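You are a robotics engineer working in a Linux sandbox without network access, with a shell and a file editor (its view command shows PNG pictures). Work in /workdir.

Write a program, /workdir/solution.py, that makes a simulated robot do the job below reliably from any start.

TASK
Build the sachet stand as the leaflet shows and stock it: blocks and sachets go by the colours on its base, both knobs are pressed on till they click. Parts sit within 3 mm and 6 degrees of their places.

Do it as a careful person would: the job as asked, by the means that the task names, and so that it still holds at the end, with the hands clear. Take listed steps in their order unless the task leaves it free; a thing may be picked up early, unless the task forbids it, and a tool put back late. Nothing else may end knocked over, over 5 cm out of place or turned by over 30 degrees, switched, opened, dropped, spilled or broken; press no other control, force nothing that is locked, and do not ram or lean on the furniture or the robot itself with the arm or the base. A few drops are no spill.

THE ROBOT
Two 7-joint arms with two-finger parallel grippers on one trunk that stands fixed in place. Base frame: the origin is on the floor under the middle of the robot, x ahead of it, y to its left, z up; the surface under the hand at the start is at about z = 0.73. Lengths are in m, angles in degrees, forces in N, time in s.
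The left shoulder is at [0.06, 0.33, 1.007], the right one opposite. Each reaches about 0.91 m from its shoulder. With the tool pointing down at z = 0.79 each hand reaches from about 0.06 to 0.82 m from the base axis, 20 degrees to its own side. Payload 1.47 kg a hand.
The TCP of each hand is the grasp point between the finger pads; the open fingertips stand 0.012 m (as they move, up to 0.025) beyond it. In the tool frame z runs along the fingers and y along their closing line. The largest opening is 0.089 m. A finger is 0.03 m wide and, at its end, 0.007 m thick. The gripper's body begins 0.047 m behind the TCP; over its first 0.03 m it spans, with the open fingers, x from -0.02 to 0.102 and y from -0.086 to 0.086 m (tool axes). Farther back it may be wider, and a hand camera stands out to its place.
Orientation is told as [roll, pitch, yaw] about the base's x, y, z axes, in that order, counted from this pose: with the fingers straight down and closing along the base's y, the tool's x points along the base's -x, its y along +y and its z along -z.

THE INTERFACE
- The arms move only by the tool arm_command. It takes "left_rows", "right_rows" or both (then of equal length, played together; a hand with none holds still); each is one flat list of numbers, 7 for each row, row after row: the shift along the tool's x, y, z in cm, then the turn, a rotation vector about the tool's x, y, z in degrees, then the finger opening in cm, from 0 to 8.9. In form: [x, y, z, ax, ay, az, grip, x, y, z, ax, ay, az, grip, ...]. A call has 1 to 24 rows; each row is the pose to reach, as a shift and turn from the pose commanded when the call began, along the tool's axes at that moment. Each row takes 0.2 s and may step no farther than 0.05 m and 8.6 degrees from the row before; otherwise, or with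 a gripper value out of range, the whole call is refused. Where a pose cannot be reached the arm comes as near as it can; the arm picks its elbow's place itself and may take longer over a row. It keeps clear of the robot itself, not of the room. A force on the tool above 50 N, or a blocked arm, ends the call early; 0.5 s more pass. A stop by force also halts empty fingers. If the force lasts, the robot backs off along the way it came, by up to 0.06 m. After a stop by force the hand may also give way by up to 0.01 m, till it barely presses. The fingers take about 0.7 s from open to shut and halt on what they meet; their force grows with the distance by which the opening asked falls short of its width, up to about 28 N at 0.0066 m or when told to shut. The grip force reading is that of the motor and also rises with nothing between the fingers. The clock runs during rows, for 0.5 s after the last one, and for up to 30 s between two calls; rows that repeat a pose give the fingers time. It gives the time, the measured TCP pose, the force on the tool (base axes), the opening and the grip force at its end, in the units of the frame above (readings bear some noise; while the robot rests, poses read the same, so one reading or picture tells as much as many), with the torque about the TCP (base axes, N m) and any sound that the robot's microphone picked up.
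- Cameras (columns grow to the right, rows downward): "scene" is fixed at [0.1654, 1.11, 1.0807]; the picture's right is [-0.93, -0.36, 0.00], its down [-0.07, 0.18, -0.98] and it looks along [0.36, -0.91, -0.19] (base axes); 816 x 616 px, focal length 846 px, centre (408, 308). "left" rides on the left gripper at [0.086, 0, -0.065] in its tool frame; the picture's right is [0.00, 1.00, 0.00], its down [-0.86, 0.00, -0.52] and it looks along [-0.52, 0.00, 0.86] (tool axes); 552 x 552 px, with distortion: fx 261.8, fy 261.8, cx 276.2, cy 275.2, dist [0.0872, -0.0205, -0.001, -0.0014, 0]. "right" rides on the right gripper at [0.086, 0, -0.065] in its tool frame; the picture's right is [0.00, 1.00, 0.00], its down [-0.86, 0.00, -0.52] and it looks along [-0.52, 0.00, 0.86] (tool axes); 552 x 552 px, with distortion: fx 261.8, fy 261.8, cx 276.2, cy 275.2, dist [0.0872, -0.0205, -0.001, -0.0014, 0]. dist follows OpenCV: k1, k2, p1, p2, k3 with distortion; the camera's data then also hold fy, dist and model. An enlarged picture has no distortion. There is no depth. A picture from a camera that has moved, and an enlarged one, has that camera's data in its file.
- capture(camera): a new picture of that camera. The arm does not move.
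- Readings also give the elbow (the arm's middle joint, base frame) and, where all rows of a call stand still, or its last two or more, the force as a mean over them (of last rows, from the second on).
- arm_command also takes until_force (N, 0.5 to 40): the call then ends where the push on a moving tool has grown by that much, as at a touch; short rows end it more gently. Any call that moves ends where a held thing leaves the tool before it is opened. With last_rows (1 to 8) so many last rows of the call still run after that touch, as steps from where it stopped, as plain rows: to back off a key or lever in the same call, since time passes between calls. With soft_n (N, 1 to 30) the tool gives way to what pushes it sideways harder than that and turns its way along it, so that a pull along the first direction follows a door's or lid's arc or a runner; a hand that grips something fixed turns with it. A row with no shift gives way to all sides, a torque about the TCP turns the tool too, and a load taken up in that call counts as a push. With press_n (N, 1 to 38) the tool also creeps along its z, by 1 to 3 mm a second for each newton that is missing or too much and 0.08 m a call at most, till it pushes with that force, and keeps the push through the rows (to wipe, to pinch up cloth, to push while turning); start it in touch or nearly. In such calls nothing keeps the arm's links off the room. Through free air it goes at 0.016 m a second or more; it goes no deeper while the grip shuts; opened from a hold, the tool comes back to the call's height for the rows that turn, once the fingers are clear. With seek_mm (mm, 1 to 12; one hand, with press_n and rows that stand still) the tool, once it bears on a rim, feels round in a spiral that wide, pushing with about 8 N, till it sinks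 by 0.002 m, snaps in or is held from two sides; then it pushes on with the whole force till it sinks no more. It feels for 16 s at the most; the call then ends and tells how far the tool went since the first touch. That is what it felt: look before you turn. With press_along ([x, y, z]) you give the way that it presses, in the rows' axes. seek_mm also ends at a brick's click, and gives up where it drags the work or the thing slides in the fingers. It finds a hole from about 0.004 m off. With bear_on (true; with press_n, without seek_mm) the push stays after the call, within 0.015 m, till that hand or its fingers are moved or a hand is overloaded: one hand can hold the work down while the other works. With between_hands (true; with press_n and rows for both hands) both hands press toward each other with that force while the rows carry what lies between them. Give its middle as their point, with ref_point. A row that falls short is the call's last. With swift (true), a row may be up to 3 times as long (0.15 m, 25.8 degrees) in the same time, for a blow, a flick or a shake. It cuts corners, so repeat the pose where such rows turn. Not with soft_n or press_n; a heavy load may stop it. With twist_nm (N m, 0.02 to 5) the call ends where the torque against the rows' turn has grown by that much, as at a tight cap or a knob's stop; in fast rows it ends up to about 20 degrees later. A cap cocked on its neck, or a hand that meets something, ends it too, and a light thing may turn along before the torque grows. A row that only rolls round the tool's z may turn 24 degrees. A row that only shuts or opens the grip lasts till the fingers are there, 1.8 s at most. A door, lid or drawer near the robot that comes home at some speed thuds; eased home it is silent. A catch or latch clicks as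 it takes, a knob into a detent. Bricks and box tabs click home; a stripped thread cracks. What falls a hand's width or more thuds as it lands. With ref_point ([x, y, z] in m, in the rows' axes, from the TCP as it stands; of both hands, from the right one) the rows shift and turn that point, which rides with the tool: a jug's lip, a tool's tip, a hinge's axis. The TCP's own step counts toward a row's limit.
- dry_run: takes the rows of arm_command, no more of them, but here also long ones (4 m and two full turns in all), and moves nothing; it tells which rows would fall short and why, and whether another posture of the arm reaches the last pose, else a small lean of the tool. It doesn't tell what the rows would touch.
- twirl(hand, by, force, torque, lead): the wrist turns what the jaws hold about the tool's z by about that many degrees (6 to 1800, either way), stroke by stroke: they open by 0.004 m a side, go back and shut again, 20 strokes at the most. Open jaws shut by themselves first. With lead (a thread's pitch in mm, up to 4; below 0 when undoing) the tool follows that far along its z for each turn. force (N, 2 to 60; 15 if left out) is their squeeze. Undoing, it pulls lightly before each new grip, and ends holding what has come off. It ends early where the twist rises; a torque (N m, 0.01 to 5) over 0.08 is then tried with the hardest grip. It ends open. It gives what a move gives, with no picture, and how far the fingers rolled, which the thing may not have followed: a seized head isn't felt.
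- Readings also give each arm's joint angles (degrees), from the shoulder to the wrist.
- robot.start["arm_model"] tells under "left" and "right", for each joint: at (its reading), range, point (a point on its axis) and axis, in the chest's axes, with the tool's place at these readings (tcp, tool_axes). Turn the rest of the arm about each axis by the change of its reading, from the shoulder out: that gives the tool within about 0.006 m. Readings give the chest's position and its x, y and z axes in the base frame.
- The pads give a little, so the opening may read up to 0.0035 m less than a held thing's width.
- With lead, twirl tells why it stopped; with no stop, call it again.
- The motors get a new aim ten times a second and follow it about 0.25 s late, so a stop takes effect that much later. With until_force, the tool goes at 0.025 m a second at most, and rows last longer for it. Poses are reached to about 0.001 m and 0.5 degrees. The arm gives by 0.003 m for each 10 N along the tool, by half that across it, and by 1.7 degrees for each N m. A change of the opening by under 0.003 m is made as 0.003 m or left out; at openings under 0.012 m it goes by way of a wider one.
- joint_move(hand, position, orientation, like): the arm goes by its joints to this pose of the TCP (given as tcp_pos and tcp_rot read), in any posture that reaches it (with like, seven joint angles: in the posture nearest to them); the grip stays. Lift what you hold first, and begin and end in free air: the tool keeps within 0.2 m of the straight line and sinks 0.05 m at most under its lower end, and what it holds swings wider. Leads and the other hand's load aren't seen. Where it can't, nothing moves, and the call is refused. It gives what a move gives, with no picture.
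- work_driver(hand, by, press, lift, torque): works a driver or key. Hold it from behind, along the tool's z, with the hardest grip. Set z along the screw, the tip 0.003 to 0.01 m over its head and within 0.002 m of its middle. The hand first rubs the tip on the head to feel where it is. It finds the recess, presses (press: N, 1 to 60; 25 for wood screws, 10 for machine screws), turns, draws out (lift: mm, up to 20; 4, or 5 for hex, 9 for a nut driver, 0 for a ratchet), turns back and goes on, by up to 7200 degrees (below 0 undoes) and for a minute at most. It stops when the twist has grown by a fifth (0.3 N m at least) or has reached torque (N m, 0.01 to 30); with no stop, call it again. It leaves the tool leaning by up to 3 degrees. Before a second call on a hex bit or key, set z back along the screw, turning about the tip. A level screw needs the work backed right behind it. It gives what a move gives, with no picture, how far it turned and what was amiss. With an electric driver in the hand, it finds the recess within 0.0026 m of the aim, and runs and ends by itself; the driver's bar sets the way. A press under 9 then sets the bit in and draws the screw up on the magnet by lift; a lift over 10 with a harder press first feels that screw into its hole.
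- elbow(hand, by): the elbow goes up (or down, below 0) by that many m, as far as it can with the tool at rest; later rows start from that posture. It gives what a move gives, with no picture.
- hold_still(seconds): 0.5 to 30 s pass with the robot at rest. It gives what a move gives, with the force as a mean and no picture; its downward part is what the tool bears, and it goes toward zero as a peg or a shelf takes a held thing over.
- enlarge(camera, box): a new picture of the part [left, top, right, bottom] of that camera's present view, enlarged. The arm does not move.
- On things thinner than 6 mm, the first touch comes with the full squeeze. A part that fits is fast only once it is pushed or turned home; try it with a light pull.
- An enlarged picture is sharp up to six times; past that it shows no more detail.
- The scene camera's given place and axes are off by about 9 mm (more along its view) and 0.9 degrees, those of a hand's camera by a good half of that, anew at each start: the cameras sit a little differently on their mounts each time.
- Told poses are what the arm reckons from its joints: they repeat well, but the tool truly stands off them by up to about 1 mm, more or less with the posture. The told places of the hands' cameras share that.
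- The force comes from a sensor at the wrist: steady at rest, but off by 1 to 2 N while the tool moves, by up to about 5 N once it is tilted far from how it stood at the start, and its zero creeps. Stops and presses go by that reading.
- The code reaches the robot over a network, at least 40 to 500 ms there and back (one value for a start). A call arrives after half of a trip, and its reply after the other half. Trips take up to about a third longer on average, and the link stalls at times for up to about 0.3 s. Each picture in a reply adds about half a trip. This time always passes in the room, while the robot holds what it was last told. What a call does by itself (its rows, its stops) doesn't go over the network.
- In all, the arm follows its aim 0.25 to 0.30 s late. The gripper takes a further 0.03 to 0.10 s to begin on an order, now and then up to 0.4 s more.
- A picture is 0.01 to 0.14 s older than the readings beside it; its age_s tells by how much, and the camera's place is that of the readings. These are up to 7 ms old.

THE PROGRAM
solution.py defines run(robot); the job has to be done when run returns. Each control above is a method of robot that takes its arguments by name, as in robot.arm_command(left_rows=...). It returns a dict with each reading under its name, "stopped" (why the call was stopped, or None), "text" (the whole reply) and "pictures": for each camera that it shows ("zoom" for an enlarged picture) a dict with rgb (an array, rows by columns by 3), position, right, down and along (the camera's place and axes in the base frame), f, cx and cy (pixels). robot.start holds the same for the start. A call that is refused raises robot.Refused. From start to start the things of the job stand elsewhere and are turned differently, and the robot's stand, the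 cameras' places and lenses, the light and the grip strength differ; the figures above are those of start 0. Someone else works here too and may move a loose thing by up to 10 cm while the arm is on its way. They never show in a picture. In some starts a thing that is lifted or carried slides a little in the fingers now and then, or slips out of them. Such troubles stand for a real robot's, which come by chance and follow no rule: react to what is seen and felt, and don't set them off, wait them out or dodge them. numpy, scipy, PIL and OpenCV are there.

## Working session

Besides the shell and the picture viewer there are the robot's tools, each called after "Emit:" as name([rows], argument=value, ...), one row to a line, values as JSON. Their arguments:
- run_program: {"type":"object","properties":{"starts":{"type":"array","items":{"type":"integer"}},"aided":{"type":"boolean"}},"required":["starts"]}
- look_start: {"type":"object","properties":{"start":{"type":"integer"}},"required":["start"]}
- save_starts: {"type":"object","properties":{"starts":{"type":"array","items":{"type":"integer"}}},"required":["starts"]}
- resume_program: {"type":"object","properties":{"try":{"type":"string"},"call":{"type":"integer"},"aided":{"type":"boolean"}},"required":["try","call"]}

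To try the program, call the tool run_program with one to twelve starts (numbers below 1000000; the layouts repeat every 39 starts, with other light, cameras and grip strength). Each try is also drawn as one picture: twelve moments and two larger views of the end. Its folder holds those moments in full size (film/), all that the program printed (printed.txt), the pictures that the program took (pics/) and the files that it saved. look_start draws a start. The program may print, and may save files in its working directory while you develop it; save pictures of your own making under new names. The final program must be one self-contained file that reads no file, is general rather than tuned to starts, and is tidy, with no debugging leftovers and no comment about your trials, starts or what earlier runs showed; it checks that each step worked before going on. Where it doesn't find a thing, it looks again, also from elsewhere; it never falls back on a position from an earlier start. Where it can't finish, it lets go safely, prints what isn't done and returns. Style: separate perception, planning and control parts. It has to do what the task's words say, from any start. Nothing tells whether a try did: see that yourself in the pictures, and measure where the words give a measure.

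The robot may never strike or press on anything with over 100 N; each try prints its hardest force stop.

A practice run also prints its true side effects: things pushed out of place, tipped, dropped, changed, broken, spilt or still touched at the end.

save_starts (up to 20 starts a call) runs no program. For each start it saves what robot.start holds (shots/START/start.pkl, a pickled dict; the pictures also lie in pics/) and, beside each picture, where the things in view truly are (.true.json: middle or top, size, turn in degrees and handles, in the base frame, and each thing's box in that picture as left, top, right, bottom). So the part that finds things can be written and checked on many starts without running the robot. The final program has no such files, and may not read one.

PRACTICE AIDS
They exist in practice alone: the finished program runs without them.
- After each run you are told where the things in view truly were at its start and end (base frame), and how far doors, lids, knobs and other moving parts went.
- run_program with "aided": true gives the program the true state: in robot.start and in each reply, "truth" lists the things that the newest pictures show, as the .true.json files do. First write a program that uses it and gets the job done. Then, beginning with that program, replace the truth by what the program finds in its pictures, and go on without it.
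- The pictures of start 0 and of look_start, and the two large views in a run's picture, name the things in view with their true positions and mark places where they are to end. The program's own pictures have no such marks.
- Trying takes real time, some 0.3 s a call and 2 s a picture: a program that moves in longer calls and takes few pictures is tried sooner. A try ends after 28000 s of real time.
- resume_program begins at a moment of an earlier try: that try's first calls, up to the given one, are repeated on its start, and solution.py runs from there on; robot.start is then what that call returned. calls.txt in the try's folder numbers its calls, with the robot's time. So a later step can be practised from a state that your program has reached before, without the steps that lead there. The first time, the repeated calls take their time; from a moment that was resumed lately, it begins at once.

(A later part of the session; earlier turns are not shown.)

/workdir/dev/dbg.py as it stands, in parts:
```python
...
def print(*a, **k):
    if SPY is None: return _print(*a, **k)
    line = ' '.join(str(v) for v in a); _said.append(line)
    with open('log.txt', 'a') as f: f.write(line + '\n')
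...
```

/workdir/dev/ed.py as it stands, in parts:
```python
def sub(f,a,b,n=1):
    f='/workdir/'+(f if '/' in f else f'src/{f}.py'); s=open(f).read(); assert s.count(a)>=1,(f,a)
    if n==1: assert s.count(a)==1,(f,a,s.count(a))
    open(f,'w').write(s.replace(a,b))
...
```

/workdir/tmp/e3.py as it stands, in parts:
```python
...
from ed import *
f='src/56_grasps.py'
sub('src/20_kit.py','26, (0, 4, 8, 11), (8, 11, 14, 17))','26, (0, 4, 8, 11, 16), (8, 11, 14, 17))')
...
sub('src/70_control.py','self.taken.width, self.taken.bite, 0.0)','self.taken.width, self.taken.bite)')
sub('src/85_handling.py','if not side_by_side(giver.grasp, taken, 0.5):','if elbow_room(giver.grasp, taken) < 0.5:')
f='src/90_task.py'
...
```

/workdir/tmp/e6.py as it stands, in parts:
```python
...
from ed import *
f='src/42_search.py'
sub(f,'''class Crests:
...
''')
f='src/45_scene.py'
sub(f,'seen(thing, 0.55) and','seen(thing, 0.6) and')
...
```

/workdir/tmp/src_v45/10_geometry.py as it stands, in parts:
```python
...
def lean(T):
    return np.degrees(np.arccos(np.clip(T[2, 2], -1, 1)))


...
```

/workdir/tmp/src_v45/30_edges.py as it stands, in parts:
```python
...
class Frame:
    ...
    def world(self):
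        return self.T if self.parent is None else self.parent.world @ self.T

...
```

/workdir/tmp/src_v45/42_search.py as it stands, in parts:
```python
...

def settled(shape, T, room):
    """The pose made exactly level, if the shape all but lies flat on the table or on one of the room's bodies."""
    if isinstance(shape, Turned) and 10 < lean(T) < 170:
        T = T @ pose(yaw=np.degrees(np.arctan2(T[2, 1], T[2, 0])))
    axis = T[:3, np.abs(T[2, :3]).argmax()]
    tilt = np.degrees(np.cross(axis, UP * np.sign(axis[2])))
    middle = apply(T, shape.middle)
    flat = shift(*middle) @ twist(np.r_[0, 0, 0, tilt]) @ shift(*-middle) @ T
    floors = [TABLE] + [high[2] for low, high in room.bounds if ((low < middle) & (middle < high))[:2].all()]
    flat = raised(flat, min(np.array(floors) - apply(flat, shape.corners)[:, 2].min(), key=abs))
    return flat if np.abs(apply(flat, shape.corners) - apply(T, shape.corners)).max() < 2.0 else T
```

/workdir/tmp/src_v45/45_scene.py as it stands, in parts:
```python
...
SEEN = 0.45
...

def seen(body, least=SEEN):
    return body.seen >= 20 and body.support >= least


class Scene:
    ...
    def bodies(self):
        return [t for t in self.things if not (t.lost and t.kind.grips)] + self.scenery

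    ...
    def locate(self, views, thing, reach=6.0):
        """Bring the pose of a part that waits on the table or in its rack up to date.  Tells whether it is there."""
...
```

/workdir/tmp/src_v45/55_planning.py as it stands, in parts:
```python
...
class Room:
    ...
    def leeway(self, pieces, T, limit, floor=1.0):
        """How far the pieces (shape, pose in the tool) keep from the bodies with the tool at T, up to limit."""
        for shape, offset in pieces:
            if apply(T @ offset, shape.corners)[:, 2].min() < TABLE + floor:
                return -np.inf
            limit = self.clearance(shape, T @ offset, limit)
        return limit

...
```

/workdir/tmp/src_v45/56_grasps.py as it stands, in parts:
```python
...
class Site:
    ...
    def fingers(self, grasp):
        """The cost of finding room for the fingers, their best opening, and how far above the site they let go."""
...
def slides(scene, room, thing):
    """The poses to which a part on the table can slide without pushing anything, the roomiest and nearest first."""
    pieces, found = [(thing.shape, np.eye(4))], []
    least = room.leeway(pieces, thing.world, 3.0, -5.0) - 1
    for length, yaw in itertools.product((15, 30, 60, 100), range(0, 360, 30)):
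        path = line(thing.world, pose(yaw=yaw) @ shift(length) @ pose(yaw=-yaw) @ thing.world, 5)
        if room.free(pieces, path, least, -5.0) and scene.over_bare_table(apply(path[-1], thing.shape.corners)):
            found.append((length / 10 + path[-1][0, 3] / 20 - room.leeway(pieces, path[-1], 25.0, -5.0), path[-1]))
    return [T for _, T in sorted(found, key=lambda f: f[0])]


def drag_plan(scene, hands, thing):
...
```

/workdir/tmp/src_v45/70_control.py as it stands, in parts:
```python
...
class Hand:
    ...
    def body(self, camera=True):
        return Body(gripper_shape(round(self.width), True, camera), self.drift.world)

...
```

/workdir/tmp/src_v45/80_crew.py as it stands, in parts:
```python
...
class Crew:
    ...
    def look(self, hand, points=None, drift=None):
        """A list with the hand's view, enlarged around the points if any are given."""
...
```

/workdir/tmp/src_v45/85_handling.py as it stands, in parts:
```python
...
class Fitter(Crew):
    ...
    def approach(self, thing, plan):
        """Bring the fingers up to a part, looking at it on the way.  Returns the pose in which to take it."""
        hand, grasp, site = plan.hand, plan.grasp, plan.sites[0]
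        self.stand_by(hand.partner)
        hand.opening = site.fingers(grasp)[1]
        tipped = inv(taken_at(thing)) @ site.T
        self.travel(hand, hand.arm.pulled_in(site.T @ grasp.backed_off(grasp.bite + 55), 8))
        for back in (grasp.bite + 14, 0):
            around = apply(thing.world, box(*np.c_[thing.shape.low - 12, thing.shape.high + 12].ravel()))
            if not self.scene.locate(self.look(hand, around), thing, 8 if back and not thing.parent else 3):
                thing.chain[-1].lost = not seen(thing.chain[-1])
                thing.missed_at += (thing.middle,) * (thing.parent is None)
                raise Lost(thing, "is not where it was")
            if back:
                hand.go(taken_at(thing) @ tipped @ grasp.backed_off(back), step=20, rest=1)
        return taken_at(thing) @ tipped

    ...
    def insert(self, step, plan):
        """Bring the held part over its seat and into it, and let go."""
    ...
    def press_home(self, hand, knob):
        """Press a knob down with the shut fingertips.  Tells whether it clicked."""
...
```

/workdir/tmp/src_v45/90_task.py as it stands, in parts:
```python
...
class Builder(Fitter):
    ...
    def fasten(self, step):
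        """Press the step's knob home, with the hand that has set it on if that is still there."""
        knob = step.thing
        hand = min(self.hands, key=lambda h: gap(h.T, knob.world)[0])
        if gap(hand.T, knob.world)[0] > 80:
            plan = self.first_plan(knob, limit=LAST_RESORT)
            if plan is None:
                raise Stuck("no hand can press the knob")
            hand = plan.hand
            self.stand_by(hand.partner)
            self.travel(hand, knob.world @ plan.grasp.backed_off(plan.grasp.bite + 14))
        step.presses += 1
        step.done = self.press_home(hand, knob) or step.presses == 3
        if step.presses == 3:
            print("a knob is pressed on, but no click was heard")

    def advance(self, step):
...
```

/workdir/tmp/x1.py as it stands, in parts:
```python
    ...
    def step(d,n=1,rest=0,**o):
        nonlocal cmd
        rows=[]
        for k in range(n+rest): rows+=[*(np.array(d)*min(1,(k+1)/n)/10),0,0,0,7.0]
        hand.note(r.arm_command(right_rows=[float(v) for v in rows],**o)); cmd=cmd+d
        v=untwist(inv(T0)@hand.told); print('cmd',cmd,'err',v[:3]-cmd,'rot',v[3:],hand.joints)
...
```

```bash
cd /workdir; sed -n 255,312p runs/045_start94/log.txt | cut -c1-190; echo ....; sed -n 345,385p runs/045_start97/log.txt | cut -c1-170
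```

```text
   #345 shut w 6.1 f 27.4 F [-0.2 -0.2  0.5]
   #346 706s l [574.8 198.7 848.2] F [-0.3, -0.4, -0.2] w 0.0061  
-- #346 706s insert left tilt 5 open/drop (18, 3) cost 1.8 (0.3s)
   #347 709s l [558.9 118.  981.8] F [-0.3, -0.4, 0.2] w 0.0 STOP 7 (left hand): the held thing left the tool; the commanded pose is now the measured o {'heard': 'thud'}
the side rail slipped out of the fingers
-- #347 709s search side rail from [530.96 128.31 943.46] (0.0s)
   fit_368_finds 16.4s  ['781 True (544.8 202.5 747.7 | 0.2 -114.8 138.6)', '769 True (544.9 202.7 747.6 | 0.1 118.0 -135.8)']
== #368 739s side rail left tilt 5 w6 bite 9 at (-30 0 57) z(-0.09 0.00 -1.00) open 24 cost 5.9 sites 2 (3.7s)
   fit_371_locate 0.3s rack_of_boards:236/0.88 sign:153/0.45 side_rail:225/0.83 True
      at (544.5 158.6 735.1 | -0.6 -0.0 -0.1) in parent (-0.1 19.2 5.0 | -0.5 0.0 -0.1)
   fit_373_locate 0.4s rack_of_boards:205/0.87 sign:120/0.43 side_rail:199/0.94 True
      at (544.5 158.5 734.9 | -0.5 -0.0 -0.1) in parent (-0.0 19.3 5.0 | -0.4 -0.0 -0.1)
   #374 761s l [515.5 159.2 793.8] F [0.1, 0.0, 0.6] w 0.024  
   #375 shut w 6.1 f 27.3 F [-0.9 -2.4  0.9]
   #376 766s l [515.4 159.3 848. ] F [0.0, -0.2, 0.0] w 0.0061  
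-- #376 766s insert left tilt 5 open/drop (18, 3) cost 1.8 (0.2s)
   fit_381_measure 4.6s base:684/0.83 end_board:275/0.73 end_board:557/0.85 side_rail:862/0.90 red_block:252/0.96 green_block:206/0.94 blue_block:287/0.94 True
      miss (0.5 1.1 74.8 | 1.5 -0.4 -0.1) hold (-0.0 -0.9 -1.0 | -1.5 -0.2 -0.0) drift (-1.0 -0.6 1.3 | 0.2 -0.1 -0.1) (0.5 0.0 -1.6 | 0.1 0.0 -0.0) base (554.1 -82.8 730.0 | -0.0 0.0 100.6)
   #382 781s l [ 517.4 -119.8  858.9] F [-0.1, 0.0, 0.1] w 0.0061  
   fit_388_measure 2.7s base:827/0.83 end_board:230/0.79 end_board:662/0.89 side_rail:936/0.87 red_block:195/0.94 green_block:184/0.90 blue_block:314/0.86 True
      miss (-0.3 -0.2 54.1 | 0.0 0.1 -0.1) hold (0.1 -0.9 -0.6 | -1.4 -0.2 -0.0) drift (-0.9 -0.9 1.0 | 0.2 -0.0 -0.1) (0.5 0.1 -1.5 | 0.2 0.0 -0.1) base (554.5 -82.7 730.0 | -0.0 0.0 100.6)
   #389 792s l [ 517.2 -120.3  809.3] F [0.1, -0.1, -0.1] w 0.0061  
   #390 793s l [ 517.4 -120.1  808.2] F [0.2, -0.1, 0.0] w 0.0061  
      low (-0.7 -0.2 3.3 | -0.1 0.2 -0.1)
   fit_395_inspect 1.4s base:595/0.92 end_board:231/0.78 end_board:457/0.90 side_rail:601/0.82 red_block:70/0.93 green_block:71/0.96 blue_block:184/0.90 True
      at (513.2 -91.4 745.3 | 0.2 0.4 100.3) in parent (-0.8 41.9 15.3 | 0.4 0.1 -0.2)
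fitted: side rail
== #395 797s side rail left tilt 11 w40 bite 4 at (-25 -23 20) z(0.00 1.00 0.00) open 58 cost 5.9 sites 1 (6.4s)
   fit_397_locate 0.1s side_rail:279/0.87 True
      at (544.7 201.8 747.3 | 0.2 -114.8 138.6) in parent 
   fit_399_locate 0.1s side_rail:259/0.76 True
      at (544.7 201.9 746.9 | -0.4 114.7 -138.5) in parent 
   #400 812s l [570.2 187.7 775.1] F [-0.1, -0.3, 0.4] w 0.0579  
   #401 814s l [569.9 187.3 770.5] F [-0.3, 0.1, 0.4] w 0.0579 STOP 8 ( 
   #403 shut w 0.0 f 21.9 F [0.  0.2 3.8]
the side rail was not between the fingers
-- #405 820s search side rail from [544.81 182.28 750.63] (0.0s)
   fit_426_finds 14.8s  ['1194 True (545.2 168.3 748.1 | 89.0 -0.5 -0.7)', '1064 True (545.2 168.4 748.0 | 89.2 -0.6 -0.6)']
== #426 852s side rail left tilt 0 w40 bite 4 at (25 23 20) z(0.00 -1.00 0.00) open 58 cost 4.9 sites 1 (11.5s)
   fit_428_locate 0.0s side_rail:268/0.93 True
      at (545.2 168.4 748.4 | 90.0 -0.5 -0.6) in parent 
   fit_430_locate 0.1s side_rail:248/0.39 False
      at (545.2 168.4 748.4 | 90.0 -0.5 -0.6) in parent 
the side rail is not where it was
-- #430 871s search side rail from [544.91 148.45 748.4 ] (0.0s)
   fit_451_finds 8.0s  ['1414 True (522.3 148.0 748.0 | -0.3 127.3 -126.9)', '1288 True (522.3 148.1 747.9 | 89.6 0.3 0.2)']
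== #451 902s side rail left tilt 0 w40 bite 5 at (25 -22 20) z(0.00 1.00 0.00) open 58 cost 6.0 sites 1 (6.3s)
   fit_454_locate 0.1s side_rail:268/0.98 True
      at (522.4 146.6 748.4 | -0.4 127.1 -127.1) in parent 
   fit_456_locate 0.1s side_rail:245/0.95 True
      at (522.5 146.7 748.6 | -0.4 127.1 -127.1) in parent 
   #457 928s l [498.7 128.2 771.2] F [-0.1, -0.4, 0.7] w 0.0579  
   #458 930s l [498.6 127.2 766.7] F [0.0, -0.4, 0.5] w 0.0579  
   #460 shut w 40.0 f 28.2 F [-0.8 -0.1  2.3]
   #461 936s l [498.9 127.2 823.1] F [-0.1, -0.2, -0.1] w 0.04  
-- #461 936s hand_over left gives w40 bite 5 at (25 -22 19) z(0.00 1.00 0.00), taken w6 bite 14 at (-30 0 52) z(-0.09 0.00 -1.00) at (444.1 18.4 1000.8 | 41.3 69.3 -156.0) (1.1s)
   fit_472_gauge 0.7s side_rail:715/0.91 True
      hold (1.3 -0.8 2.3 | -0.0 6.3 0.0) drift (-0.7 0.5 -1.1 | 0.0 -0.1 0.0)
....
fitted: knob
== #484 770s sign left tilt 15 w4 bite 26 at (-7 0 49) z(0.26 -0.00 -0.97) open 22 cost 1.9 sites 2 (0.1s)
   fit_486_locate 0.1s rack_of_boards:132/0.69 sign:121/0.91 True
      at (594.9 133.0 735.1 | -0.5 -0.0 0.3) in parent (0.2 -57.1 5.0 | -0.5 -0.1 0.4)
   fit_488_locate 0.0s rack_of_boards:145/0.70 sign:115/0.85 True
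      at (595.3 133.2 735.2 | -0.5 -0.0 0.3) in parent (0.1 -57.3 5.0 | -0.4 -0.0 0.4)
   #489 779s l [587.9 134.6 785.6] F [-0.1, -0.1, -0.5] w 0.0219  
   #490 shut w 4.1 f 25.3 F [-0.1 -0.2 -0.4]
   #491 782s l [588.  135.  805.3] F [-0.3, 0.0, -0.4] w 0.0041  
-- #491 782s insert left tilt 15 open/drop (16, 0) cost 0.9 (0.1s)
   fit_495_measure 4.4s base:377/0.91 sign:394/0.83 end_board:215/0.89 end_board:225/0.82 side_rail:168/0.90 side_rail:401/0.75 red_block:106/0.91 green_block:79/0.85 blu
      miss (-1.2 0.5 31.7 | 1.0 0.2 0.2) hold (-1.0 -0.8 -0.3 | 0.4 -0.0 0.6) drift (-0.5 0.2 0.2 | 0.2 0.0 0.0) (0.0 -0.4 -0.3 | 0.0 0.1 0.1) base (632.0 -41.9 730.0 | -
   #496 793s l [630.2 -35.8 937.7] F [-0.2, 0.2, -0.2] w 0.0041  
   fit_500_measure 5.8s base:494/0.94 sign:464/0.78 end_board:236/0.89 end_board:275/0.84 side_rail:281/0.95 side_rail:513/0.79 red_block:172/0.92 green_block:113/0.94 bl
      miss (0.6 -1.2 12.3 | -0.4 0.5 -0.3) hold (-0.5 -0.8 -0.3 | -0.1 -0.4 0.6) drift (-0.5 0.4 0.4 | 0.3 -0.1 0.1) (-0.2 -0.6 -0.2 | -0.0 0.1 0.1) base (631.9 -41.9 730
   #501 801s l [630.7 -35.2 925.7] F [-0.7, 0.1, 4.1] w 0.0041  
      low (0.3 -0.5 0.4 | -0.2 0.1 -0.3)
   fit_506_inspect 1.0s base:389/0.91 sign:416/0.78 end_board:226/0.88 end_board:218/0.84 side_rail:162/0.95 side_rail:398/0.74 red_block:118/0.95 green_block:90/0.87 blu
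      at (631.6 -42.7 874.9 | -2.3 1.9 -89.4) in parent (-0.9 0.3 144.9 | 0.4 -4.2 179.6)
the sign does not sit right
-- #506 805s search sign from [632.67 -42.6  898.42] (0.0s)
   fit_526_finds 7.6s  ['662 True (630.8 -42.6 874.8 | -2.5 2.5 -89.1)', '369 True (633.4 -42.3 921.8 | -125.0 -127.1 2.8)']
== #526 826s sign right tilt 10 w4 bite 26 at (4 0 48) z(-0.17 0.00 -0.98) open 22 cost 1.6 sites 2 (0.0s)
   fit_531_locate 0.0s sign:115/0.96 True
      at (630.4 -42.5 874.9 | -2.5 2.5 -89.0) in parent 
   fit_533_locate 0.0s sign:114/0.96 True
      at (630.3 -43.1 874.8 | -2.5 2.5 -88.9) in parent 
   #534 853s r [634.  -47.2 921.2] F [-0.9, -0.4, -0.3] w 0.0216  
   #535 shut w 4.1 f 25.8 F [-1.  -0.4  0. ]
   #536 856s r [633.6 -47.7 942. ] F [-1.0, -0.5, -0.6] w 0.0041  
-- #536 856s insert right tilt 10 open/drop (16, 0) cost 0.4 (0.0s)
   fit_540_measure 1.9s base:373/0.73 sign:407/0.87 end_board:259/0.88 end_board:216/0.85 side_rail:142/0.85 side_rail:389/0.76 red_block:91/0.90 green_block:19/0.89 blue
      miss (0.4 0.9 33.7 | 0.6 -0.3 0.5) hold (-0.1 -0.1 -0.5 | -0.4 0.0 -0.5) drift (0.1 0.2 0.0 | -0.1 -0.1 0.0) (-0.4 0.0 -0.8 | -0.0 0.1 -0.0) base (631.2 -42.2 730.0
   #541 861s r [631.2 -47.1 933.9] F [-0.8, -0.4, -0.4] w 0.0041  
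   fit_545_measure 2.0s base:481/0.80 sign:491/0.85 end_board:316/0.85 end_board:233/0.86 side_rail:242/0.93 side_rail:494/0.81 red_block:145/0.87 green_block:64/0.75 blu
      miss (0.2 -0.1 12.8 | -0.4 -0.0 -0.1) hold (0.5 -0.1 -0.8 | 0.0 0.1 -0.5) drift (0.2 -0.1 0.1 | -0.2 -0.1 -0.0) (-0.8 0.1 -0.8 | 0.0 0.2 -0.1) base (631.1 -42.5 730
   #546 868s r [631.7 -46.4 921.7] F [-0.8, -0.5, 0.1] w 0.0041 STOP 16  
      low (-0.6 0.9 0.6 | 0.2 0.1 -0.2)
   fit_551_inspect 1.6s base:377/0.79 sign:417/0.87 end_board:217/0.89 end_board:225/0.85 side_rail:149/0.91 side_rail:398/0.78 red_block:93/0.94 green_block:30/1.00 blue
      at (630.5 -41.4 875.0 | -0.1 0.2 -89.3) in parent (1.0 0.6 145.0 | -0.1 -0.3 179.9)
fitted: sign
```

```bash
cd /workdir; cat src/00_head.py src/58_leaflet.py src/70_control.py src/20_kit.py
```

```text
"""Build the sachet stand as its leaflet shows, and stock it."""

import contextlib
import functools
import heapq
import itertools

import cv2
import numpy as np
from scipy import fft, ndimage
from scipy.spatial import ConvexHull
from scipy.spatial.transform import Rotation
# ----------------------------------------------------------------------------
# Planning, part 4: the leaflet's steps, and where to look from.
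# ----------------------------------------------------------------------------

class Step:
    """One part to be fitted: its place on the base, and the earlier steps whose parts receive it."""

    def __init__(self, kind, T, colour=None, rests_on=(), span=30.0):
        self.kind, self.T, self.colour, self.rests_on, self.span = kind, T, colour, list(rests_on), span
        self.thing, self.done = None, False
        self.releases = self.presses = self.dead_ends = 0

    def __str__(self):
        return f"{self.colour} {self.kind.name}" if self.colour else self.kind.name

    @property
    def contacts(self):
        """The two points, in the seat's frame, where the part's foot first meets the stand."""
        return np.array([(-self.span, 0, self.kind.entry), (self.span, 0, self.kind.entry)], float)

    @property
    def shifted_contacts(self):
        """Where these points are, given how the parts that receive it stand."""
        ends = (self.rests_on[0].thing, self.rests_on[-1].thing)
        return [apply(inv(self.T) @ end.T @ inv(end.home) @ self.T, point) for end, point in zip(ends, self.contacts)]

    def seat(self, base):
        """Where the part has to go."""
        if not self.rests_on:
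            return base.world @ self.T
        a, b = self.shifted_contacts
        yaw = np.degrees(np.arctan2(b[1] - a[1], b[0] - a[0]))
        return base.world @ self.T @ pose((*(a + b)[:2] / 2, 0), yaw)

    def nearest_turn(self, seat, T):
        """The turn about its upright axis that takes the part at T nearest to the seat's heading."""
        yaw = heading(inv(seat) @ T)
        return pose(yaw=yaw if self.kind is KNOB else 180 * round(yaw / 180))

    def takes(self, thing):
        return thing.kind is self.kind and thing.colour == self.colour

    def seated(self, base, thing):
        """Whether the thing sits in this step's place; a knob may still wait for its press, and a sachet lean."""
        seat = self.seat(base)
        miss = untwist(inv(seat @ self.nearest_turn(seat, thing.world)) @ thing.world)
        tilt = {SACHET: 9, KNOB: 9, SIGN: min(1.5 + self.releases, 5.5)}.get(self.kind, 4)
        return (np.linalg.norm(miss[:2]) < (4.5 if self.kind is SACHET else 2.8)
                and abs(miss[2]) < (7 if self.kind is KNOB else 2) and np.linalg.norm(miss[3:]) < tilt)

    def accept(self, base, thing):
        """Make the thing a part of the stand."""
        thing.attach(base)
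        thing.home = self.T @ self.nearest_turn(self.T, thing.T)
        self.thing, self.done = thing, self.kind is not KNOB

    def trials(self):
        """For each fresh look, the offsets at which to feel for the opening; a sachet must not be rubbed about."""
        if self.kind is SACHET:
            return [[(x, 0)] for x in (0, 0, 1.3, -1.3, 2.2, -2.2)]
        spiral = [(0.6 + 0.14 * k) * np.array([np.cos(2.4 * k + 0.9), np.sin(2.4 * k + 0.9)]) for k in range(9)]
        return [[(0, 0)] + [way * self.kind.feel * aside for aside in spiral] for way in (1, -1, 1.4)]


def leaflet_steps(dots):
    blocks = [Step(BLOCK, pose((x, 0, POCKET_FLOOR), 90), colour) for x, colour in zip(POCKETS, dots)]
    sachets = [Step(SACHET, block.T @ shift(0, y, 4), block.colour, [block]) for block in blocks for y in (13.5, -13.5)]
    boards = [Step(BOARD, pose((x, 0, 6), 90)) for x in (-105, 105)]
    rails = [Step(RAIL, shift(0, y, 16), None, boards, 105) for y in (42, -42)]
    bar = Step(BAR, shift(0, 0, 141), None, boards, 105)
    knobs = [Step(KNOB, board.T @ shift(z=147), None, [board], 7) for board in boards]
    return [*blocks, *sachets, *boards, *rails, bar, *knobs, Step(SIGN, shift(0, 0, 145), None, [bar], 45)]


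def aimed(target, distance, yaw, pitch):
    """The tool pose of that yaw and pitch whose camera looks at the target from that far."""
    T = tool_pose((0, 0, 0), yaw, pitch)
    return shift(*(np.asarray(target) - apply(T @ CAMERA, distance * UP))) @ T


def outward(arm):
    return np.sign(arm.shoulder[1])


def overhead(arm, x, y):
    """A pose for looking straight down on that place of the table."""
    bearing = np.degrees(np.arctan2(y - arm.shoulder[1], x - arm.shoulder[0]))
    return arm.pulled_in(aimed((x, y, TABLE), 440, 180 + bearing / 2, 25), 30)


def ring_poses(arm, x, y):
    """For each of five sides, the poses from which to look down on that place, the best first."""
    target = shift(x, y, TABLE + 20)
    bearing = np.degrees(np.arctan2(y - arm.shoulder[1], x - arm.shoulder[0]))
    above = aimed((0, 0, 0), 370, 180 + bearing / 2, 31)
    for side in bearing + np.arange(36, 360, 72):
        options = (arm.pulled_in(target @ pose(yaw=side, pitch=tilt) @ pose(yaw=spin - side) @ raised(above, up), 25)
                   for tilt, up in ((24, 0), (14, 50)) for spin in (0, -60, 60))
        yield [T for T in options if arm.easy_posture(T) is not None]


def calibration_poses(arm, base):
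    target = base.middle
    bearing = np.degrees(np.arctan2(*(target - arm.shoulder)[1::-1]))
    return [arm.pulled_in(aimed(target, 390, bearing + outward(arm) * turn, pitch), 30)
            for turn, pitch in ((95, 8), (180, 25), (265, 8))]


def watch_pose(arm, base):
    """Where the idle hand waits: beside the stand, out of the way, with its camera on it."""
    for azimuth in range(50, 95, 5):
        T = aimed(base.middle + 145 * UP, 445, -outward(arm) * azimuth, -37)
        if (T @ CAMERA)[0, 3] > 300:
            break
    return arm.pulled_in(T, 30)
# ----------------------------------------------------------------------------
# Control, part 1: one hand with its camera and its force sensor.
# ----------------------------------------------------------------------------

class Stuck(Exception):
    """The job cannot be finished."""


class Trouble(Exception):
    """A step did not go as planned."""


class Lost(Trouble):
    """A thing is not where it was believed to be, and has to be searched for."""

    def __init__(self, thing, how):
        super().__init__(f"the {thing} {how}")
        thing.lost = True


class Hand:
    def __init__(self, robot, side, readings):
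        self.robot, self.side, self.readings = robot, side, readings
        chest = shift(*(1000 * np.array(readings["chest position"])))
        chest[:3, :3] = np.array(readings["chest axes"]).T
        self.arm = Arm(readings["arm_model"][side], chest)
        self.mount, self.tool = Frame(), Frame()
        self.drift = Frame(parent=self.tool)
        self.hold, self.load, self.taken = Frame(parent=self.drift), None, None
        self.lens = View(readings["pictures"][side], self.mount)
        self.opening, self.clicks, self.setbacks = min(self.width, FULLY_OPEN), 0, 0
        self.partner, self.berth, self.off_middle = None, None, []
        self.sync(self.lens)
        self.aim = self.T

    def read(self, name):
        return np.array(self.readings[f"{self.side}_{name}"], float)

    @property
    def told(self):
        roll, pitch, yaw = self.read("tcp_rot")
        return tool_pose(1000 * self.read("tcp_pos"), yaw, pitch, roll)

    @property
    def T(self):
        return self.tool.T

    @property
    def joints(self):
        return self.read("joint angles")

    @property
    def width(self):
        return 1000 * float(self.read("grip_width"))

    def body(self, camera=True):
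        return Body(gripper_shape(round(self.width), True, camera), self.drift.world)

    @property
    def pieces(self):
        """The shapes that move with the tool, and their poses in it."""
        pieces = [(gripper_shape(round(max(self.width, self.opening))), np.eye(4))]
        return pieces + ([(self.load.shape, self.hold.T @ self.load.T)] if self.load else [])

    def sync(self, view):
        """Take the tool's pose from the place of its camera."""
        self.tool.T = view.told.copy()
        self.offset = self.T[:3, 3] - self.told[:3, 3]

    def note(self, reply):
        self.readings.update(reply)
        self.clicks += any(sound in str(reply.get("heard", "")) for sound in ("snap", "click"))
        self.tool.T = shift(*self.offset) @ self.told

    def picture(self, points=None):
        """The whole picture, or the enlarged part of it around the points; None if these are out of view."""
        if points is None:
            return self.robot.capture(camera=self.side)["pictures"][self.side]
        self.lens.told = self.drift.world
        pixels = self.lens.project(points)
        low, high = (pixels.min(0) - 6).clip(0, self.lens.size), (pixels.max(0) + 6).clip(0, self.lens.size)
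        if (high - low).min() < 10:
            return None
        half = max((high - low).max() / 2, self.lens.size[0] / 12)
        middle = ((low + high) / 2).clip(half, self.lens.size - half)
        region = [int(round(v)) for v in (*(middle - half), *(middle + half))]
        return self.robot.enlarge(camera=self.side, box=region)["pictures"]["zoom"]

    def play(self, poses, **options):
        """One call that goes through the poses.  Returns why it ended early, or None."""
        rows = []
        for T in poses:
            v = untwist(inv(self.aim) @ T)
            rows += [*(v[:3] / 10), *v[3:], self.opening / 10]
        reply = self.robot.arm_command(**{f"{self.side}_rows": [float(v) for v in rows]}, **options)
        self.note(reply)
        early = reply["stopped"] or next((key for key in reply if "out of reach" in key), None)
        if early:
            passed = [blend(A, B, s) for A, B in zip([self.aim, *poses], poses) for s in (0.25, 0.5, 0.75, 1)]
            poses = [min(passed, key=lambda T: sum(gap(T, self.T)))]
        # The joints stick and slip about their aim, so only a share of a small miss is taken as lasting.
        length, angle = gap(poses[-1], self.T)
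        self.aim = blend(poses[-1], self.T, 0.3 if length < 1.3 and angle < 0.5 else 1.0)
        self.check_load()
        return early

    @property
    def holds(self):
        return self.read("grasp_force") > 0.5 if self.opening else self.width > 1.5

    def check_load(self):
        if self.load and not self.holds:
            raise Lost(self.let_go(), "slipped out of the fingers")

    def move(self, *path, step=35.0, rest=0, **options):
        """Go along straight lines through the poses.  Returns why it ended early, or None."""
        poses, T = [], self.aim
        for goal in path:
            length, angle = gap(T, goal)
            count = int(max(length / step, angle / 7.5) - 1e-6) + 1
            poses += [blend(T, goal, (k + 1) / count) for k in range(count)]
            T = goal
        poses += [T] * rest
        while poses:
            count = 1
            while count < min(24, len(poses)) and gap(self.aim, poses[count])[1] < 170:
                count += 1
            length, angle = gap(self.aim, poses[0])
            if length > 48 or angle > 8.4:
                poses.insert(0, blend(self.aim, poses[0], 1 / np.ceil(max(length / 35, angle / 7.5))))
                continue
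            early = self.play(poses[:count], **options)
            if early:
                return early
            poses = poses[count:]
        return None

    def go(self, *path, **options):
        early = self.move(*path, **options)
        if early:
            raise Trouble(f"the {self.side} arm did not get there ({early})")

    def press(self, force):
        """Push straight down for a moment."""
        self.play([self.aim] * 8, press_n=force, press_along=[float(v) for v in -self.T[2, :3]])

    def swing(self, joints):
        """Go by the joints into that posture.  Tells whether the robot did it."""
        goal = self.arm.forward(joints)[0]
        roll, pitch, yaw = Rotation.from_matrix((goal @ TOOL_DOWN)[:3, :3]).as_euler("xyz", degrees=True)
        try:
            self.note(self.robot.joint_move(
                hand=self.side, position=[float(v) / 1000 for v in goal[:3, 3] - self.offset],
                orientation=[float(roll), float(pitch), float(yaw)], like=[float(v) for v in joints]))
        except self.robot.Refused:
            return False
        self.aim = self.T
        self.check_load()
        return gap(self.T, goal)[0] < 10

    def grip(self, opening):
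        self.opening = float(np.clip(opening, 0, FULLY_OPEN))
        self.play([self.aim] * 2)

    def open(self):
        """Open empty fingers wide, out of the camera's way."""
        if self.opening < FULLY_OPEN and not self.load:
            self.grip(FULLY_OPEN)

    def take(self, thing, grasp):
        """Note that the thing now rides in the fingers, as far off their middle as earlier loads were seen to."""
        self.load, self.taken, self.setbacks = thing, grasp, 0
        self.hold.T = shift(y=np.median(self.off_middle or [0.0])) @ grasp.pinch
        thing.parent, thing.T = self.hold, inv(grasp.T @ grasp.pinch)

    def let_go(self):
        """Note that the held thing now stands by itself, and return it."""
        thing, self.load = self.load, None
        thing.attach(None)
        return thing

    @property
    def grasp(self):
        """How the load is held now, after any sliding."""
        grasp = Grasp(self.load.kind, inv(self.hold.T @ self.load.T), self.taken.width, self.taken.bite)
        grasp.possible = True
        return grasp

    def pose_for(self, T):
        """The tool pose that brings the held thing to T."""
        return T @ inv(self.drift.T @ self.hold.T @ self.load.T)
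# ----------------------------------------------------------------------------
# The kit and the gripper.  Each part's frame lies in the middle of its foot, x along it, z up.
# ----------------------------------------------------------------------------

TABLE = 730.0
FULLY_OPEN = 88.8
BEVEL = 0.13
CAMERA = pose((86, 0, -65), yaw=90, roll=-31.13)

# Logarithms of red and of blue against green, and of the brightness against the table's.
TINTS = {"red": (0.95, -0.03, -0.5), "green": (-0.62, -0.57, -0.3), "blue": (-0.35, 0.53, -0.4),
         "walnut": (0.22, -0.18, -0.75), "oak": (0.13, -0.28, -0.1), "grey": (-0.04, 0.05, -0.7),
         "black": (-0.02, 0.04, -1.2), "paper": (-0.02, 0.0, 0.0)}
COLOURS = ("red", "green", "blue")


def slab(half_x, half_y, height, openings=(), step=3.0):
    """A cuboid with rectangular openings (x, y, half_x, half_y) in its top."""
    x, y = half_x - BEVEL, half_y - BEVEL
    edges = frustum_edges(rectangle(0, 0, x, y, height), rectangle(0, 0, x, y, 3 * BEVEL))
    edges += [edge for opening in openings for edge in loop(rectangle(*opening, height))]
    return Shape([box(-half_x, half_x, -half_y, half_y, 0, height)], edges, step)


def plate(thickness, half_outline, pieces, step=2.5, strokes=()):
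    """A symmetric upright plate, from the right half of its outline and convex pieces that fill it."""
    def face(corners, side):
        return np.array([(x, side * thickness / 2, z) for x, z in corners], float)

    outline = mirrored(half_outline)
    return Shape([np.vstack([face(p, 1), face(p, -1)]) for p in pieces],
                 frustum_edges(face(outline, 1), face(outline, -1)), step, strokes)


def mirrored(half):
    return [*half, *((-x, z) for x, z in half[::-1])]


def both_sides(piece):
    return [piece, [(-x, z) for x, z in piece]]


def sachet_shape():
    def sheet(half_x, y, z0, z1):
        return np.array([(half_x, y, z0), (half_x, y, z1), (-half_x, y, z1), (-half_x, y, z0)])

    def label(side):
        border = [(x, 44.8) for x in range(-21, 22, 6)], [(x, 58.3) for x in range(-21, 22, 6)]
        lines = [*border, *([(x, 47), (x, 56)] for x in (-23.6, 23.6))]
        bent = [[np.array((x, side * (3.0 - (x / 20.7) ** 2), z)) for x, z in line] for line in lines]
        return [edge for line in bent for edge in zip(line, line[1:])]

    def ring(side):
        return [edge for r in (7.5, 8.55) for edge in loop(circle(0, 32.7, r, side * 3.5, 24)[:, [0, 2, 1]])]

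    rim = sheet(32.5, 0, 0, 82)
    seals = [edge for y in (-0.6, 0.6) for edge in loop(sheet(29.7, y, 3.7, 77.1))]
    pouch = np.vstack([rim, box(-16, 16, -3.2, 3.2, 20, 58), box(-5, 5, -4.4, 4.4, 35, 45)])
    return Printed([pouch], loop(rim) + seals, 2.0, label(1) + label(-1) + ring(1) + ring(-1))


def board_shape():
    half = [(28.4, 0), (30, 2.5), (30, 10), (55, 10), (55, 58.5), (53.5, 60), (47, 60), (45.5, 57),
            (45.5, 30), (38.5, 30), (38.5, 57), (18, 135), (7, 135), (7, 159.5), (5.3, 162)]
    return plate(6, half, [mirrored([*half[:2], (30, 20)]), mirrored([(55, 10), (55, 30)]),
                           mirrored([(38.5, 10), *half[10:12]]), mirrored([(7, 100), *half[13:]]),
                           *both_sides([*half[3:8], (45.5, 10)])])


def rail_shape():
    half = [(99.8, 0), (101.5, 2.5), (101.5, 20), (108.5, 20), (108.5, 2.5), (110.2, 0), (125, 0), (125, 36), (121, 40)]
    return plate(6, half, [mirrored([*half[:2], (101.5, 40)]), mirrored([(125, 20), *half[7:]]),
                           *both_sides([*half[4:8], (108.5, 36)])])


def sign_shape():
    half = [(43.5, 0), (45, 3), (45, 43), (41, 47)]
    lettering = [np.array([(x, y, foot), (x, y, head)]) for reach, foot, head in ((24, 24.6, 40.8), (30, 15.6, 21.2))
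                 for x in range(-reach, reach + 1, 3) for y in (-2, 2)]
    return plate(4, half, [mirrored(half)], 2.0, lettering)


class Kind:
    """A sort of part.

    grips:  for each line that the fingers may close along: its direction, the part's width on it,
            how far aside and how deep they may bite, and where it is centred if not in the part's middle
    entry:  how far above its seat the part first meets the stand
    feel:   how widely to feel for the opening there, along and across, if the part bears on the rim
    slack:  how far it can shift and turn once it is seated
    marks:  points of its surface that are lighter than their images in the part turned upside down
    """

    def __init__(self, name, shape, tint=None, grips=(), entry=0.0, feel=(1, 1), turns=(0, 180),
                 slack=(0.5, 0.5, 0.1, 0.1, 0.1, 0.6), marks=()):
        self.name, self.shape, self.tint, self.grips = name, shape, tint, grips
        self.entry, self.feel, self.turns, self.slack = entry, np.array(feel), turns, slack
        self.marks, self.stands = np.array(marks, float).reshape(-1, 3), shape.high[1] > 10


POCKETS = (-66, 0, 66)
POCKET_FLOOR = 11.0
ALONG, ACROSS = (1.0, 0.0, 0.0), (0.0, 1.0, 0.0)

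BASE = Kind("base", slab(125, 56, 16, [(x, 0, 26.75, 37.75) for x in POCKETS]
                         + [(x, 0, 3.4, 30.4) for x in (-105, 105)]), "walnut")
PLATE_RACK = Kind("rack of boards",
                  slab(132.3, 72, 15, [(0, 57, 126.3, 3.6), (0, 19, 126.3, 3.6), (-68.2, -19, 31, 3.6),
                                       (68.2, -19, 31, 3.6), (0, -57, 46.1, 2.6)], 4), "grey")
SACHET_RACK = Kind("rack of sachets", slab(102.2, 37, 30, [(34 * (k - 2.5), 0, 7.4, 34) for k in range(6)]), "grey")
BLOCK = Kind("block", slab(37, 26, 36, [(0, y, 34, 7.4) for y in (-13.5, 13.5)], 2.0), None,
             [(ACROSS, 52, (0, 10, 20, 34), (14, 20, 26)), (ALONG, 74, (0, 10, 22), (14, 20, 26)),
              (UP, 36, (0, 20, 34), (14, 26))], 5)
SACHET = Kind("sachet", sachet_shape(), None,
              [(ACROSS, 6.4, (0, 12, 24), (23, 28)), (ALONG, 65, (0, 12, 24), (3.5, 7, 12)),
               (UP, 82, (0, 16), (3.5, 7, 12))], 32, (1.5, 0),
              marks=list(itertools.product((-21, -18, 18, 21), (-4.5, 4.5), (47, 50, 53))))
BOARD = Kind("end board", board_shape(), "oak",
             [(ACROSS, 6, (0, 12, 24, 36), (30, 40, 52)), (ALONG, 14, (0, 5, 10), (3.5, 5, 9, 14)),
              (UP, 50, (51, 58), (3.5, 5, 9), 35)], 10, (0.3, 1),
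             slack=(0.3, 0.3, 0.1, 0.6, 0.1, 0.4))
RAIL = Kind("side rail", rail_shape(), "oak",
            [(ACROSS, 6, (0, 33), (9, 14)), (ACROSS, 6, range(72, 128, 4), (16, 24, 32)),
             (UP, 40, (0, 25, 50, 80), (3.5, 5, 9, 14))], 50)
BAR = Kind("top bar", slab(125, 15, 12, [(0, 0, 45.5, 2.45), (-105, 0, 3.55, 7.7), (105, 0, 3.55, 7.7)], 2.0), "oak",
           [(ACROSS, 30, (0, 16, 32, 64), (10.5, 8.5)), (UP, 12, (0, 32, 64), (14, 22))], 27, (1, 0.5),
           slack=(0.7, 0.6, 0.3, 0.5, 0.1, 0.3))
KNOB = Kind("knob", Turned(13, 17, 11, 21), "walnut",
            [((np.cos(a), np.sin(a), 0.0), 26, (0, 4, 8, 11, 16), (8, 11, 14, 17))
             for a in np.radians(range(0, 180, 30))], 15, (1.5, 1.5), range(0, 360, 30))
SIGN = Kind("sign", sign_shape(), "black",
            [(ACROSS, 4, (0, 12, 24, 36), (18, 26)), (UP, 47, (0, 14, 28), (3, 7, 12))], 8, (0.3, 1),
            marks=list(itertools.product(range(-22, 23, 2), (-2.5, 2.5), (35, 38))))

PLATE_SLOTS = [(SIGN, shift(0, -57, 5)), (BOARD, shift(-68, -19, 5)), (BOARD, shift(68, -19, 5)),
               (RAIL, shift(0, 19, 5)), (RAIL, shift(0, 57, 5))]
SACHET_SLOTS = [pose((34 * (k - 2.5), 0, 4), 90) for k in range(6)]


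def fingertip(opening):
    """How far the fingertips stand beyond the TCP."""
    return np.sqrt(55 ** 2 - (opening / 2 - 8) ** 2) - 30


def lowest_tip(tool):
    """The point with which the shut fingertips would first touch something level."""
    tips = apply(tool, rectangle(0, 0, 14, 6, fingertip(0)))
    return tips[tips[:, 2] < tips[:, 2].min() + 1.5].mean(0)


@functools.lru_cache(maxsize=None)
def gripper_shape(opening, pads=True, camera=True):
    h, t = opening / 2, fingertip(opening)
    elbow_y, elbow_z = np.interp(opening, (0, 50, 89), (53, 72, 86)), np.interp(opening, (0, 50, 89), (-42, -54, -70))
    link = [(h + 3, t - 46), (h + 14, t - 37), (h + 18, t - 43), (elbow_y, elbow_z + 4), (50, -85), (30, -50)]
    solids = [box(-32, 32, -52, 52, -130, -44), box(-48, 48, -50, 50, -290, -130), box(-62, -30, -20, 20, -122, -78)]
    for side in (1, -1):
        solids.append(np.array([(x, side * y, z) for y, z in link for x in (-13, 13)]))
        solids.append(box(-8.5, 8.5, side * (h + 7), side * (h + 13), t - 40, t - 10))
        if pads:
            solids.append(box(-15.3, 15.3, side * h, side * (h + 7), t - 45, t))
    if camera:
        solids.append(np.vstack([box(68, 106, -17, 17, -92, -47), box(30, 35, -8, 8, -130, -115)]))
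    return Shape(solids)
```

```bash
cd /workdir; cat dev/ed.py; cat > tmp/e.py <<'EOF'
import sys
sys.path.insert(0, 'dev')
from ed import sub
sub('90_task', '''        step.done = self.press_home(hand, knob) or step.presses == 3
        if step.presses == 3:
            print("a knob is pressed on, but no click was heard")
''', '''        clicked = self.press_home(hand, knob)
        step.done = clicked or step.presses == 3
        if step.done and not clicked:
            print("Not done: a knob is pressed on, but no click was heard.")
''')
sub('85_handling', '''            if not self.scene.locate(self.look(hand, around), thing, 8 if back and not thing.parent else 3):
''', '''            there = self.scene.locate(self.look(hand, around), thing, 8 if back and not thing.parent else 3)
            if not there and (back or in_view(thing)):
''')
sub('45_scene', '''def seen(body, least=SEEN):
    return body.seen >= 20 and body.support >= least
''', '''def in_view(body):
    return body.seen >= 20


def seen(body, least=SEEN):
    return in_view(body) and body.support >= least
''')
sub('56_grasps', '''    """The poses to which a part on the table can slide without pushing anything, the roomiest and nearest first."""
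    pieces, found = [(thing.shape, np.eye(4))], []
    least = room.leeway(pieces, thing.world, 3.0, -5.0) - 1
    for length, yaw in itertools.product((15, 30, 60, 100), range(0, 360, 30)):
''', '''    """The poses to which a part on the table can slide without pushing anything, the roomiest and nearest first.

    A round part on its side goes only along its axis: otherwise it would roll out from under the fingers.
    """
    pieces, found = [(thing.shape, np.eye(4))], []
    least = room.leeway(pieces, thing.world, 3.0, -5.0) - 1
    axis = np.degrees(np.arctan2(*thing.world[1::-1, 2]))
    yaws = (axis, axis + 180) if rolls(thing.shape, thing.world) else range(0, 360, 30)
    for length, yaw in itertools.product((15, 30, 60, 100), yaws):
''')
sub('42_search', '''def settled(shape, T, room):
    """The pose made exactly level, if the shape all but lies flat on the table or on one of the room's bodies."""
    if isinstance(shape, Turned) and 10 < lean(T) < 170:
''', '''def rolls(shape, T):
    """Whether the shape is a round one that lies on its side."""
    return isinstance(shape, Turned) and 10 < lean(T) < 170


def settled(shape, T, room):
    """The pose made exactly level, if the shape all but lies flat on the table or on one of the room's bodies."""
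    if rolls(shape, T):
''')
EOF
./py tmp/e.py; cat dev/res.sh; cat dev/mk.sh; cat tmp/opt.py; cat src/10_geometry.py | sed -n 1,204p
```

```text
def sub(f,a,b,n=1):
    f='/workdir/'+(f if '/' in f else f'src/{f}.py'); s=open(f).read(); assert s.count(a)>=1,(f,a)
    if n==1: assert s.count(a)==1,(f,a,s.count(a))
    open(f,'w').write(s.replace(a,b))
def between(f,a,b,new):
    """replace from a (inclusive) up to b (exclusive; None: to the end)"""
    f='/workdir/'+(f if '/' in f else f'src/{f}.py'); s=open(f).read(); assert s.count(a)==1,(f,a,s.count(a)); i=s.index(a); j=len(s) if b is None else s.index(b,i+1)
    open(f,'w').write(s[:i]+new+s[j:])
#!/bin/bash
# res.sh RUN CALL [startS] [extra python]: build solution.py for resuming
cd /workdir; d=$(ls -d runs/$(printf %03d $1)_*${3:-}); echo "RESUME='/workdir/$d/state_$(printf %03d $2).pkl'" > tmp/res.py; echo "${4:-}" >> tmp/res.py; dev/mk.sh dev/dbg.py tmp/res.py; basename $d
#!/bin/bash
# mk.sh [extra files]: assemble solution.py
cd /workdir
python3 - "$@" <<'P'
import glob,sys
fs=sorted(glob.glob('src/*.py'))+sys.argv[1:]
open('solution.py','w').write('\n\n\n'.join(open(f).read().strip('\n') for f in fs)+'\n')
P
DROPS = ()
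# ----------------------------------------------------------------------------
# Geometry.  Lengths are in millimetres, angles in degrees, poses are 4x4.
# ----------------------------------------------------------------------------

UP = np.array([0.0, 0.0, 1.0])


def pose(xyz=(0, 0, 0), yaw=0.0, pitch=0.0, roll=0.0):
    T = np.eye(4)
    T[:3, :3] = Rotation.from_euler("xyz", [roll, pitch, yaw], degrees=True).as_matrix()
    T[:3, 3] = xyz
    return T


def shift(x=0.0, y=0.0, z=0.0):
    T = np.eye(4)
    T[:3, 3] = x, y, z
    return T


def twist(v):
    """The pose made of a shift v[:3] and a rotation vector v[3:]."""
    T = shift(*v[:3])
    T[:3, :3] = cv2.Rodrigues(np.radians(np.asarray(v[3:], float)))[0]
    return T


def untwist(T):
    return np.r_[T[:3, 3], Rotation.from_matrix(T[:3, :3]).as_rotvec(degrees=True)]


def inv(T):
    out = np.eye(4)
    out[:3, :3] = T[:3, :3].T
    out[:3, 3] = -T[:3, :3].T @ T[:3, 3]
    return out


def apply(T, points):
    return np.asarray(points, float) @ T[:3, :3].T + T[:3, 3]


def gap(A, B):
    """Distance and angle between two poses."""
    v = untwist(inv(A) @ B)
    return np.linalg.norm(v[:3]), np.linalg.norm(v[3:])


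def blend(A, B, s):
    return A @ twist(s * untwist(inv(A) @ B))


def raised(T, height):
    return shift(z=height) @ T


def heading(T):
    return np.degrees(np.arctan2(T[1, 0], T[0, 0]))


def lean(T):
    return np.degrees(np.arccos(np.clip(T[2, 2], -1, 1)))


def upright(T, pivot):
    """The pose without its lean, turned about the point that high on the part."""
    return pose(apply(T, pivot * UP), heading(T)) @ shift(z=-pivot)


def wrap(angle, period=360.0):
    return (angle + period / 2) % period - period / 2


def unit(v):
    v = np.asarray(v, float)
    return v / np.maximum(np.linalg.norm(v, axis=-1, keepdims=True), 1e-12)


def box(x0, x1, y0, y1, z0, z1):
    return np.array(list(itertools.product((x0, x1), (y0, y1), (z0, z1))), float)


def loop(corners):
    corners = np.asarray(corners, float)
    return list(zip(corners, np.roll(corners, -1, axis=0)))


def rectangle(x, y, half_x, half_y, z):
    return np.array([(x + a * half_x, y + b * half_y, z) for a, b in ((1, 1), (-1, 1), (-1, -1), (1, -1))])


def circle(x, y, radius, z, n=20):
    a = np.arange(n) * 2 * np.pi / n
    return np.c_[x + radius * np.cos(a), y + radius * np.sin(a), np.full(n, z)]


def frustum_edges(top, bottom):
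    return loop(top) + loop(bottom) + list(zip(top, bottom))


def sample(edges, step):
    """Evenly spaced points on the edges, and the edges' directions there."""
    points, tangents = [np.zeros((0, 3))], [np.zeros((0, 3))]
    for a, b in edges:
        n = max(1, int(round(np.linalg.norm(b - a) / step)))
        points.append(a + (np.arange(n)[:, None] + 0.5) / n * (b - a))
        tangents.append(np.tile(unit(b - a), (n, 1)))
    return np.vstack(points), np.vstack(tangents)


def creases(hull):
    for k, (corners, beside) in enumerate(zip(hull.simplices, hull.neighbors)):
        for j in range(3):
            if beside[j] > k and hull.equations[k, :3] @ hull.equations[beside[j], :3] < 0.9999:
                yield hull.points[corners[j - 1]], hull.points[corners[j - 2]]


class Shape:
    """A rigid part: convex solids that hide and collide, edges that show in pictures, and strokes of print."""

    def __init__(self, solids, edges=(), step=3.0, strokes=()):
        hulls = [ConvexHull(np.asarray(s, float)) for s in solids]
        faces = [np.unique(h.equations.round(6), axis=0) for h in hulls]
        most = max(len(f) for f in faces)
        self.planes = np.array([f[np.arange(most) % len(f)] for f in faces])
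        self.corners = np.vstack([h.points[h.vertices] for h in hulls])
        self.low, self.high = self.corners.min(0), self.corners.max(0)
        self.middle, self.radius = (self.low + self.high) / 2, np.linalg.norm(self.high - self.low) / 2
        self.wire = np.vstack([self.corners, sample([e for h in hulls for e in creases(h)], 5.0)[0]])
        self.points, self.tangents = sample(edges, step)
        self.drawn = sample([*edges, *strokes], step)

    def outline(self, eye):
        """Edge points and their directions as seen from eye (all in the part's frame)."""
        return self.points, self.tangents

    def heights(self, points):
        normals, offsets = self.planes[..., :3].reshape(-1, 3), self.planes[..., 3]
        return (points @ normals.T).reshape(-1, *offsets.shape) + offsets

    def distance(self, points):
        """How far points lie outside the part (at least); negative inside."""
        return self.heights(points).max(2).min(1)

    def near(self, points, limit):
        return ((points > self.low - limit) & (points < self.high + limit)).all(1)

    def distances(self, points, limit):
        """These distances, up to limit."""
        out, near = np.full(len(points), limit), self.near(points, limit)
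        out[near] = np.minimum(self.distance(points[near]), limit)
        return out

    def nearest(self, points, limit):
        """The least of these distances, or limit if that is less."""
        near = self.near(points, limit)
        return min(limit, self.distance(points[near]).min()) if near.any() else limit

    def hides(self, points, eye, margin):
        """Which points the part, grown by margin, hides from eye."""
        off_line = np.linalg.norm(np.cross(unit(points - eye), self.middle - eye), axis=1)
        hidden = off_line < self.radius + 2 * abs(margin)
        a = self.heights(points[hidden]) - margin
        slope = self.heights(eye[None]) - margin - a
        t = -a / np.where(np.abs(slope) < 1e-9, 1e-9, slope)
        enter = np.where(slope <= -1e-9, t, 0.0).max(2).clip(0, None)
        leave = np.where(slope > -1e-9, t, 1.0).min(2).clip(None, 1)
        hidden[hidden] = (leave > enter).any(1)
        return hidden


class Turned(Shape):
    """A cylinder with a bevelled top; where its sides show depends on the eye."""

    def __init__(self, radius, shoulder, crown, height):
        rings = [(radius, 0), (radius, shoulder), (crown, height)]
        super().__init__([np.vstack([circle(0, 0, r, z, 24) for r, z in rings])],
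                         loop(circle(0, 0, radius, 0, 48)) + loop(circle(0, 0, crown, height, 48)))
        self.girth, self.levels = radius, np.linspace(1, shoulder - 1, 12)

    def outline(self, eye):
        towards = np.arctan2(eye[1], eye[0])
        aside = np.arccos(self.girth / max(np.hypot(*eye[:2]), self.girth))
        sides = [(self.girth * np.cos(a), self.girth * np.sin(a), z)
                 for a in (towards - aside, towards + aside) for z in self.levels]
        return np.vstack([self.points, sides]), np.vstack([self.tangents, np.tile(UP, (len(sides), 1))])


class Printed(Shape):
    """A pouch whose strokes of print show on the face that is turned to the eye."""

    def __init__(self, solids, edges, step, strokes):
        super().__init__(solids, edges, step, strokes)
        self.strokes = sample(strokes, step)

    def outline(self, eye):
        points, tangents = self.strokes
        rays = unit(eye - points)
        steepness = rays[:, 1] * np.sign(points[:, 1])
        facing = steepness > 0.35
        # Along the line of sight to the front of the solid, which is thicker than the pouch and would hide them.
        depth = (self.high[1] - np.abs(points[facing, 1])) / steepness[facing]
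        forward = points[facing] + rays[facing] * depth[:, None]
        return np.vstack([self.points, forward]), np.vstack([self.tangents, tangents[facing]])
```

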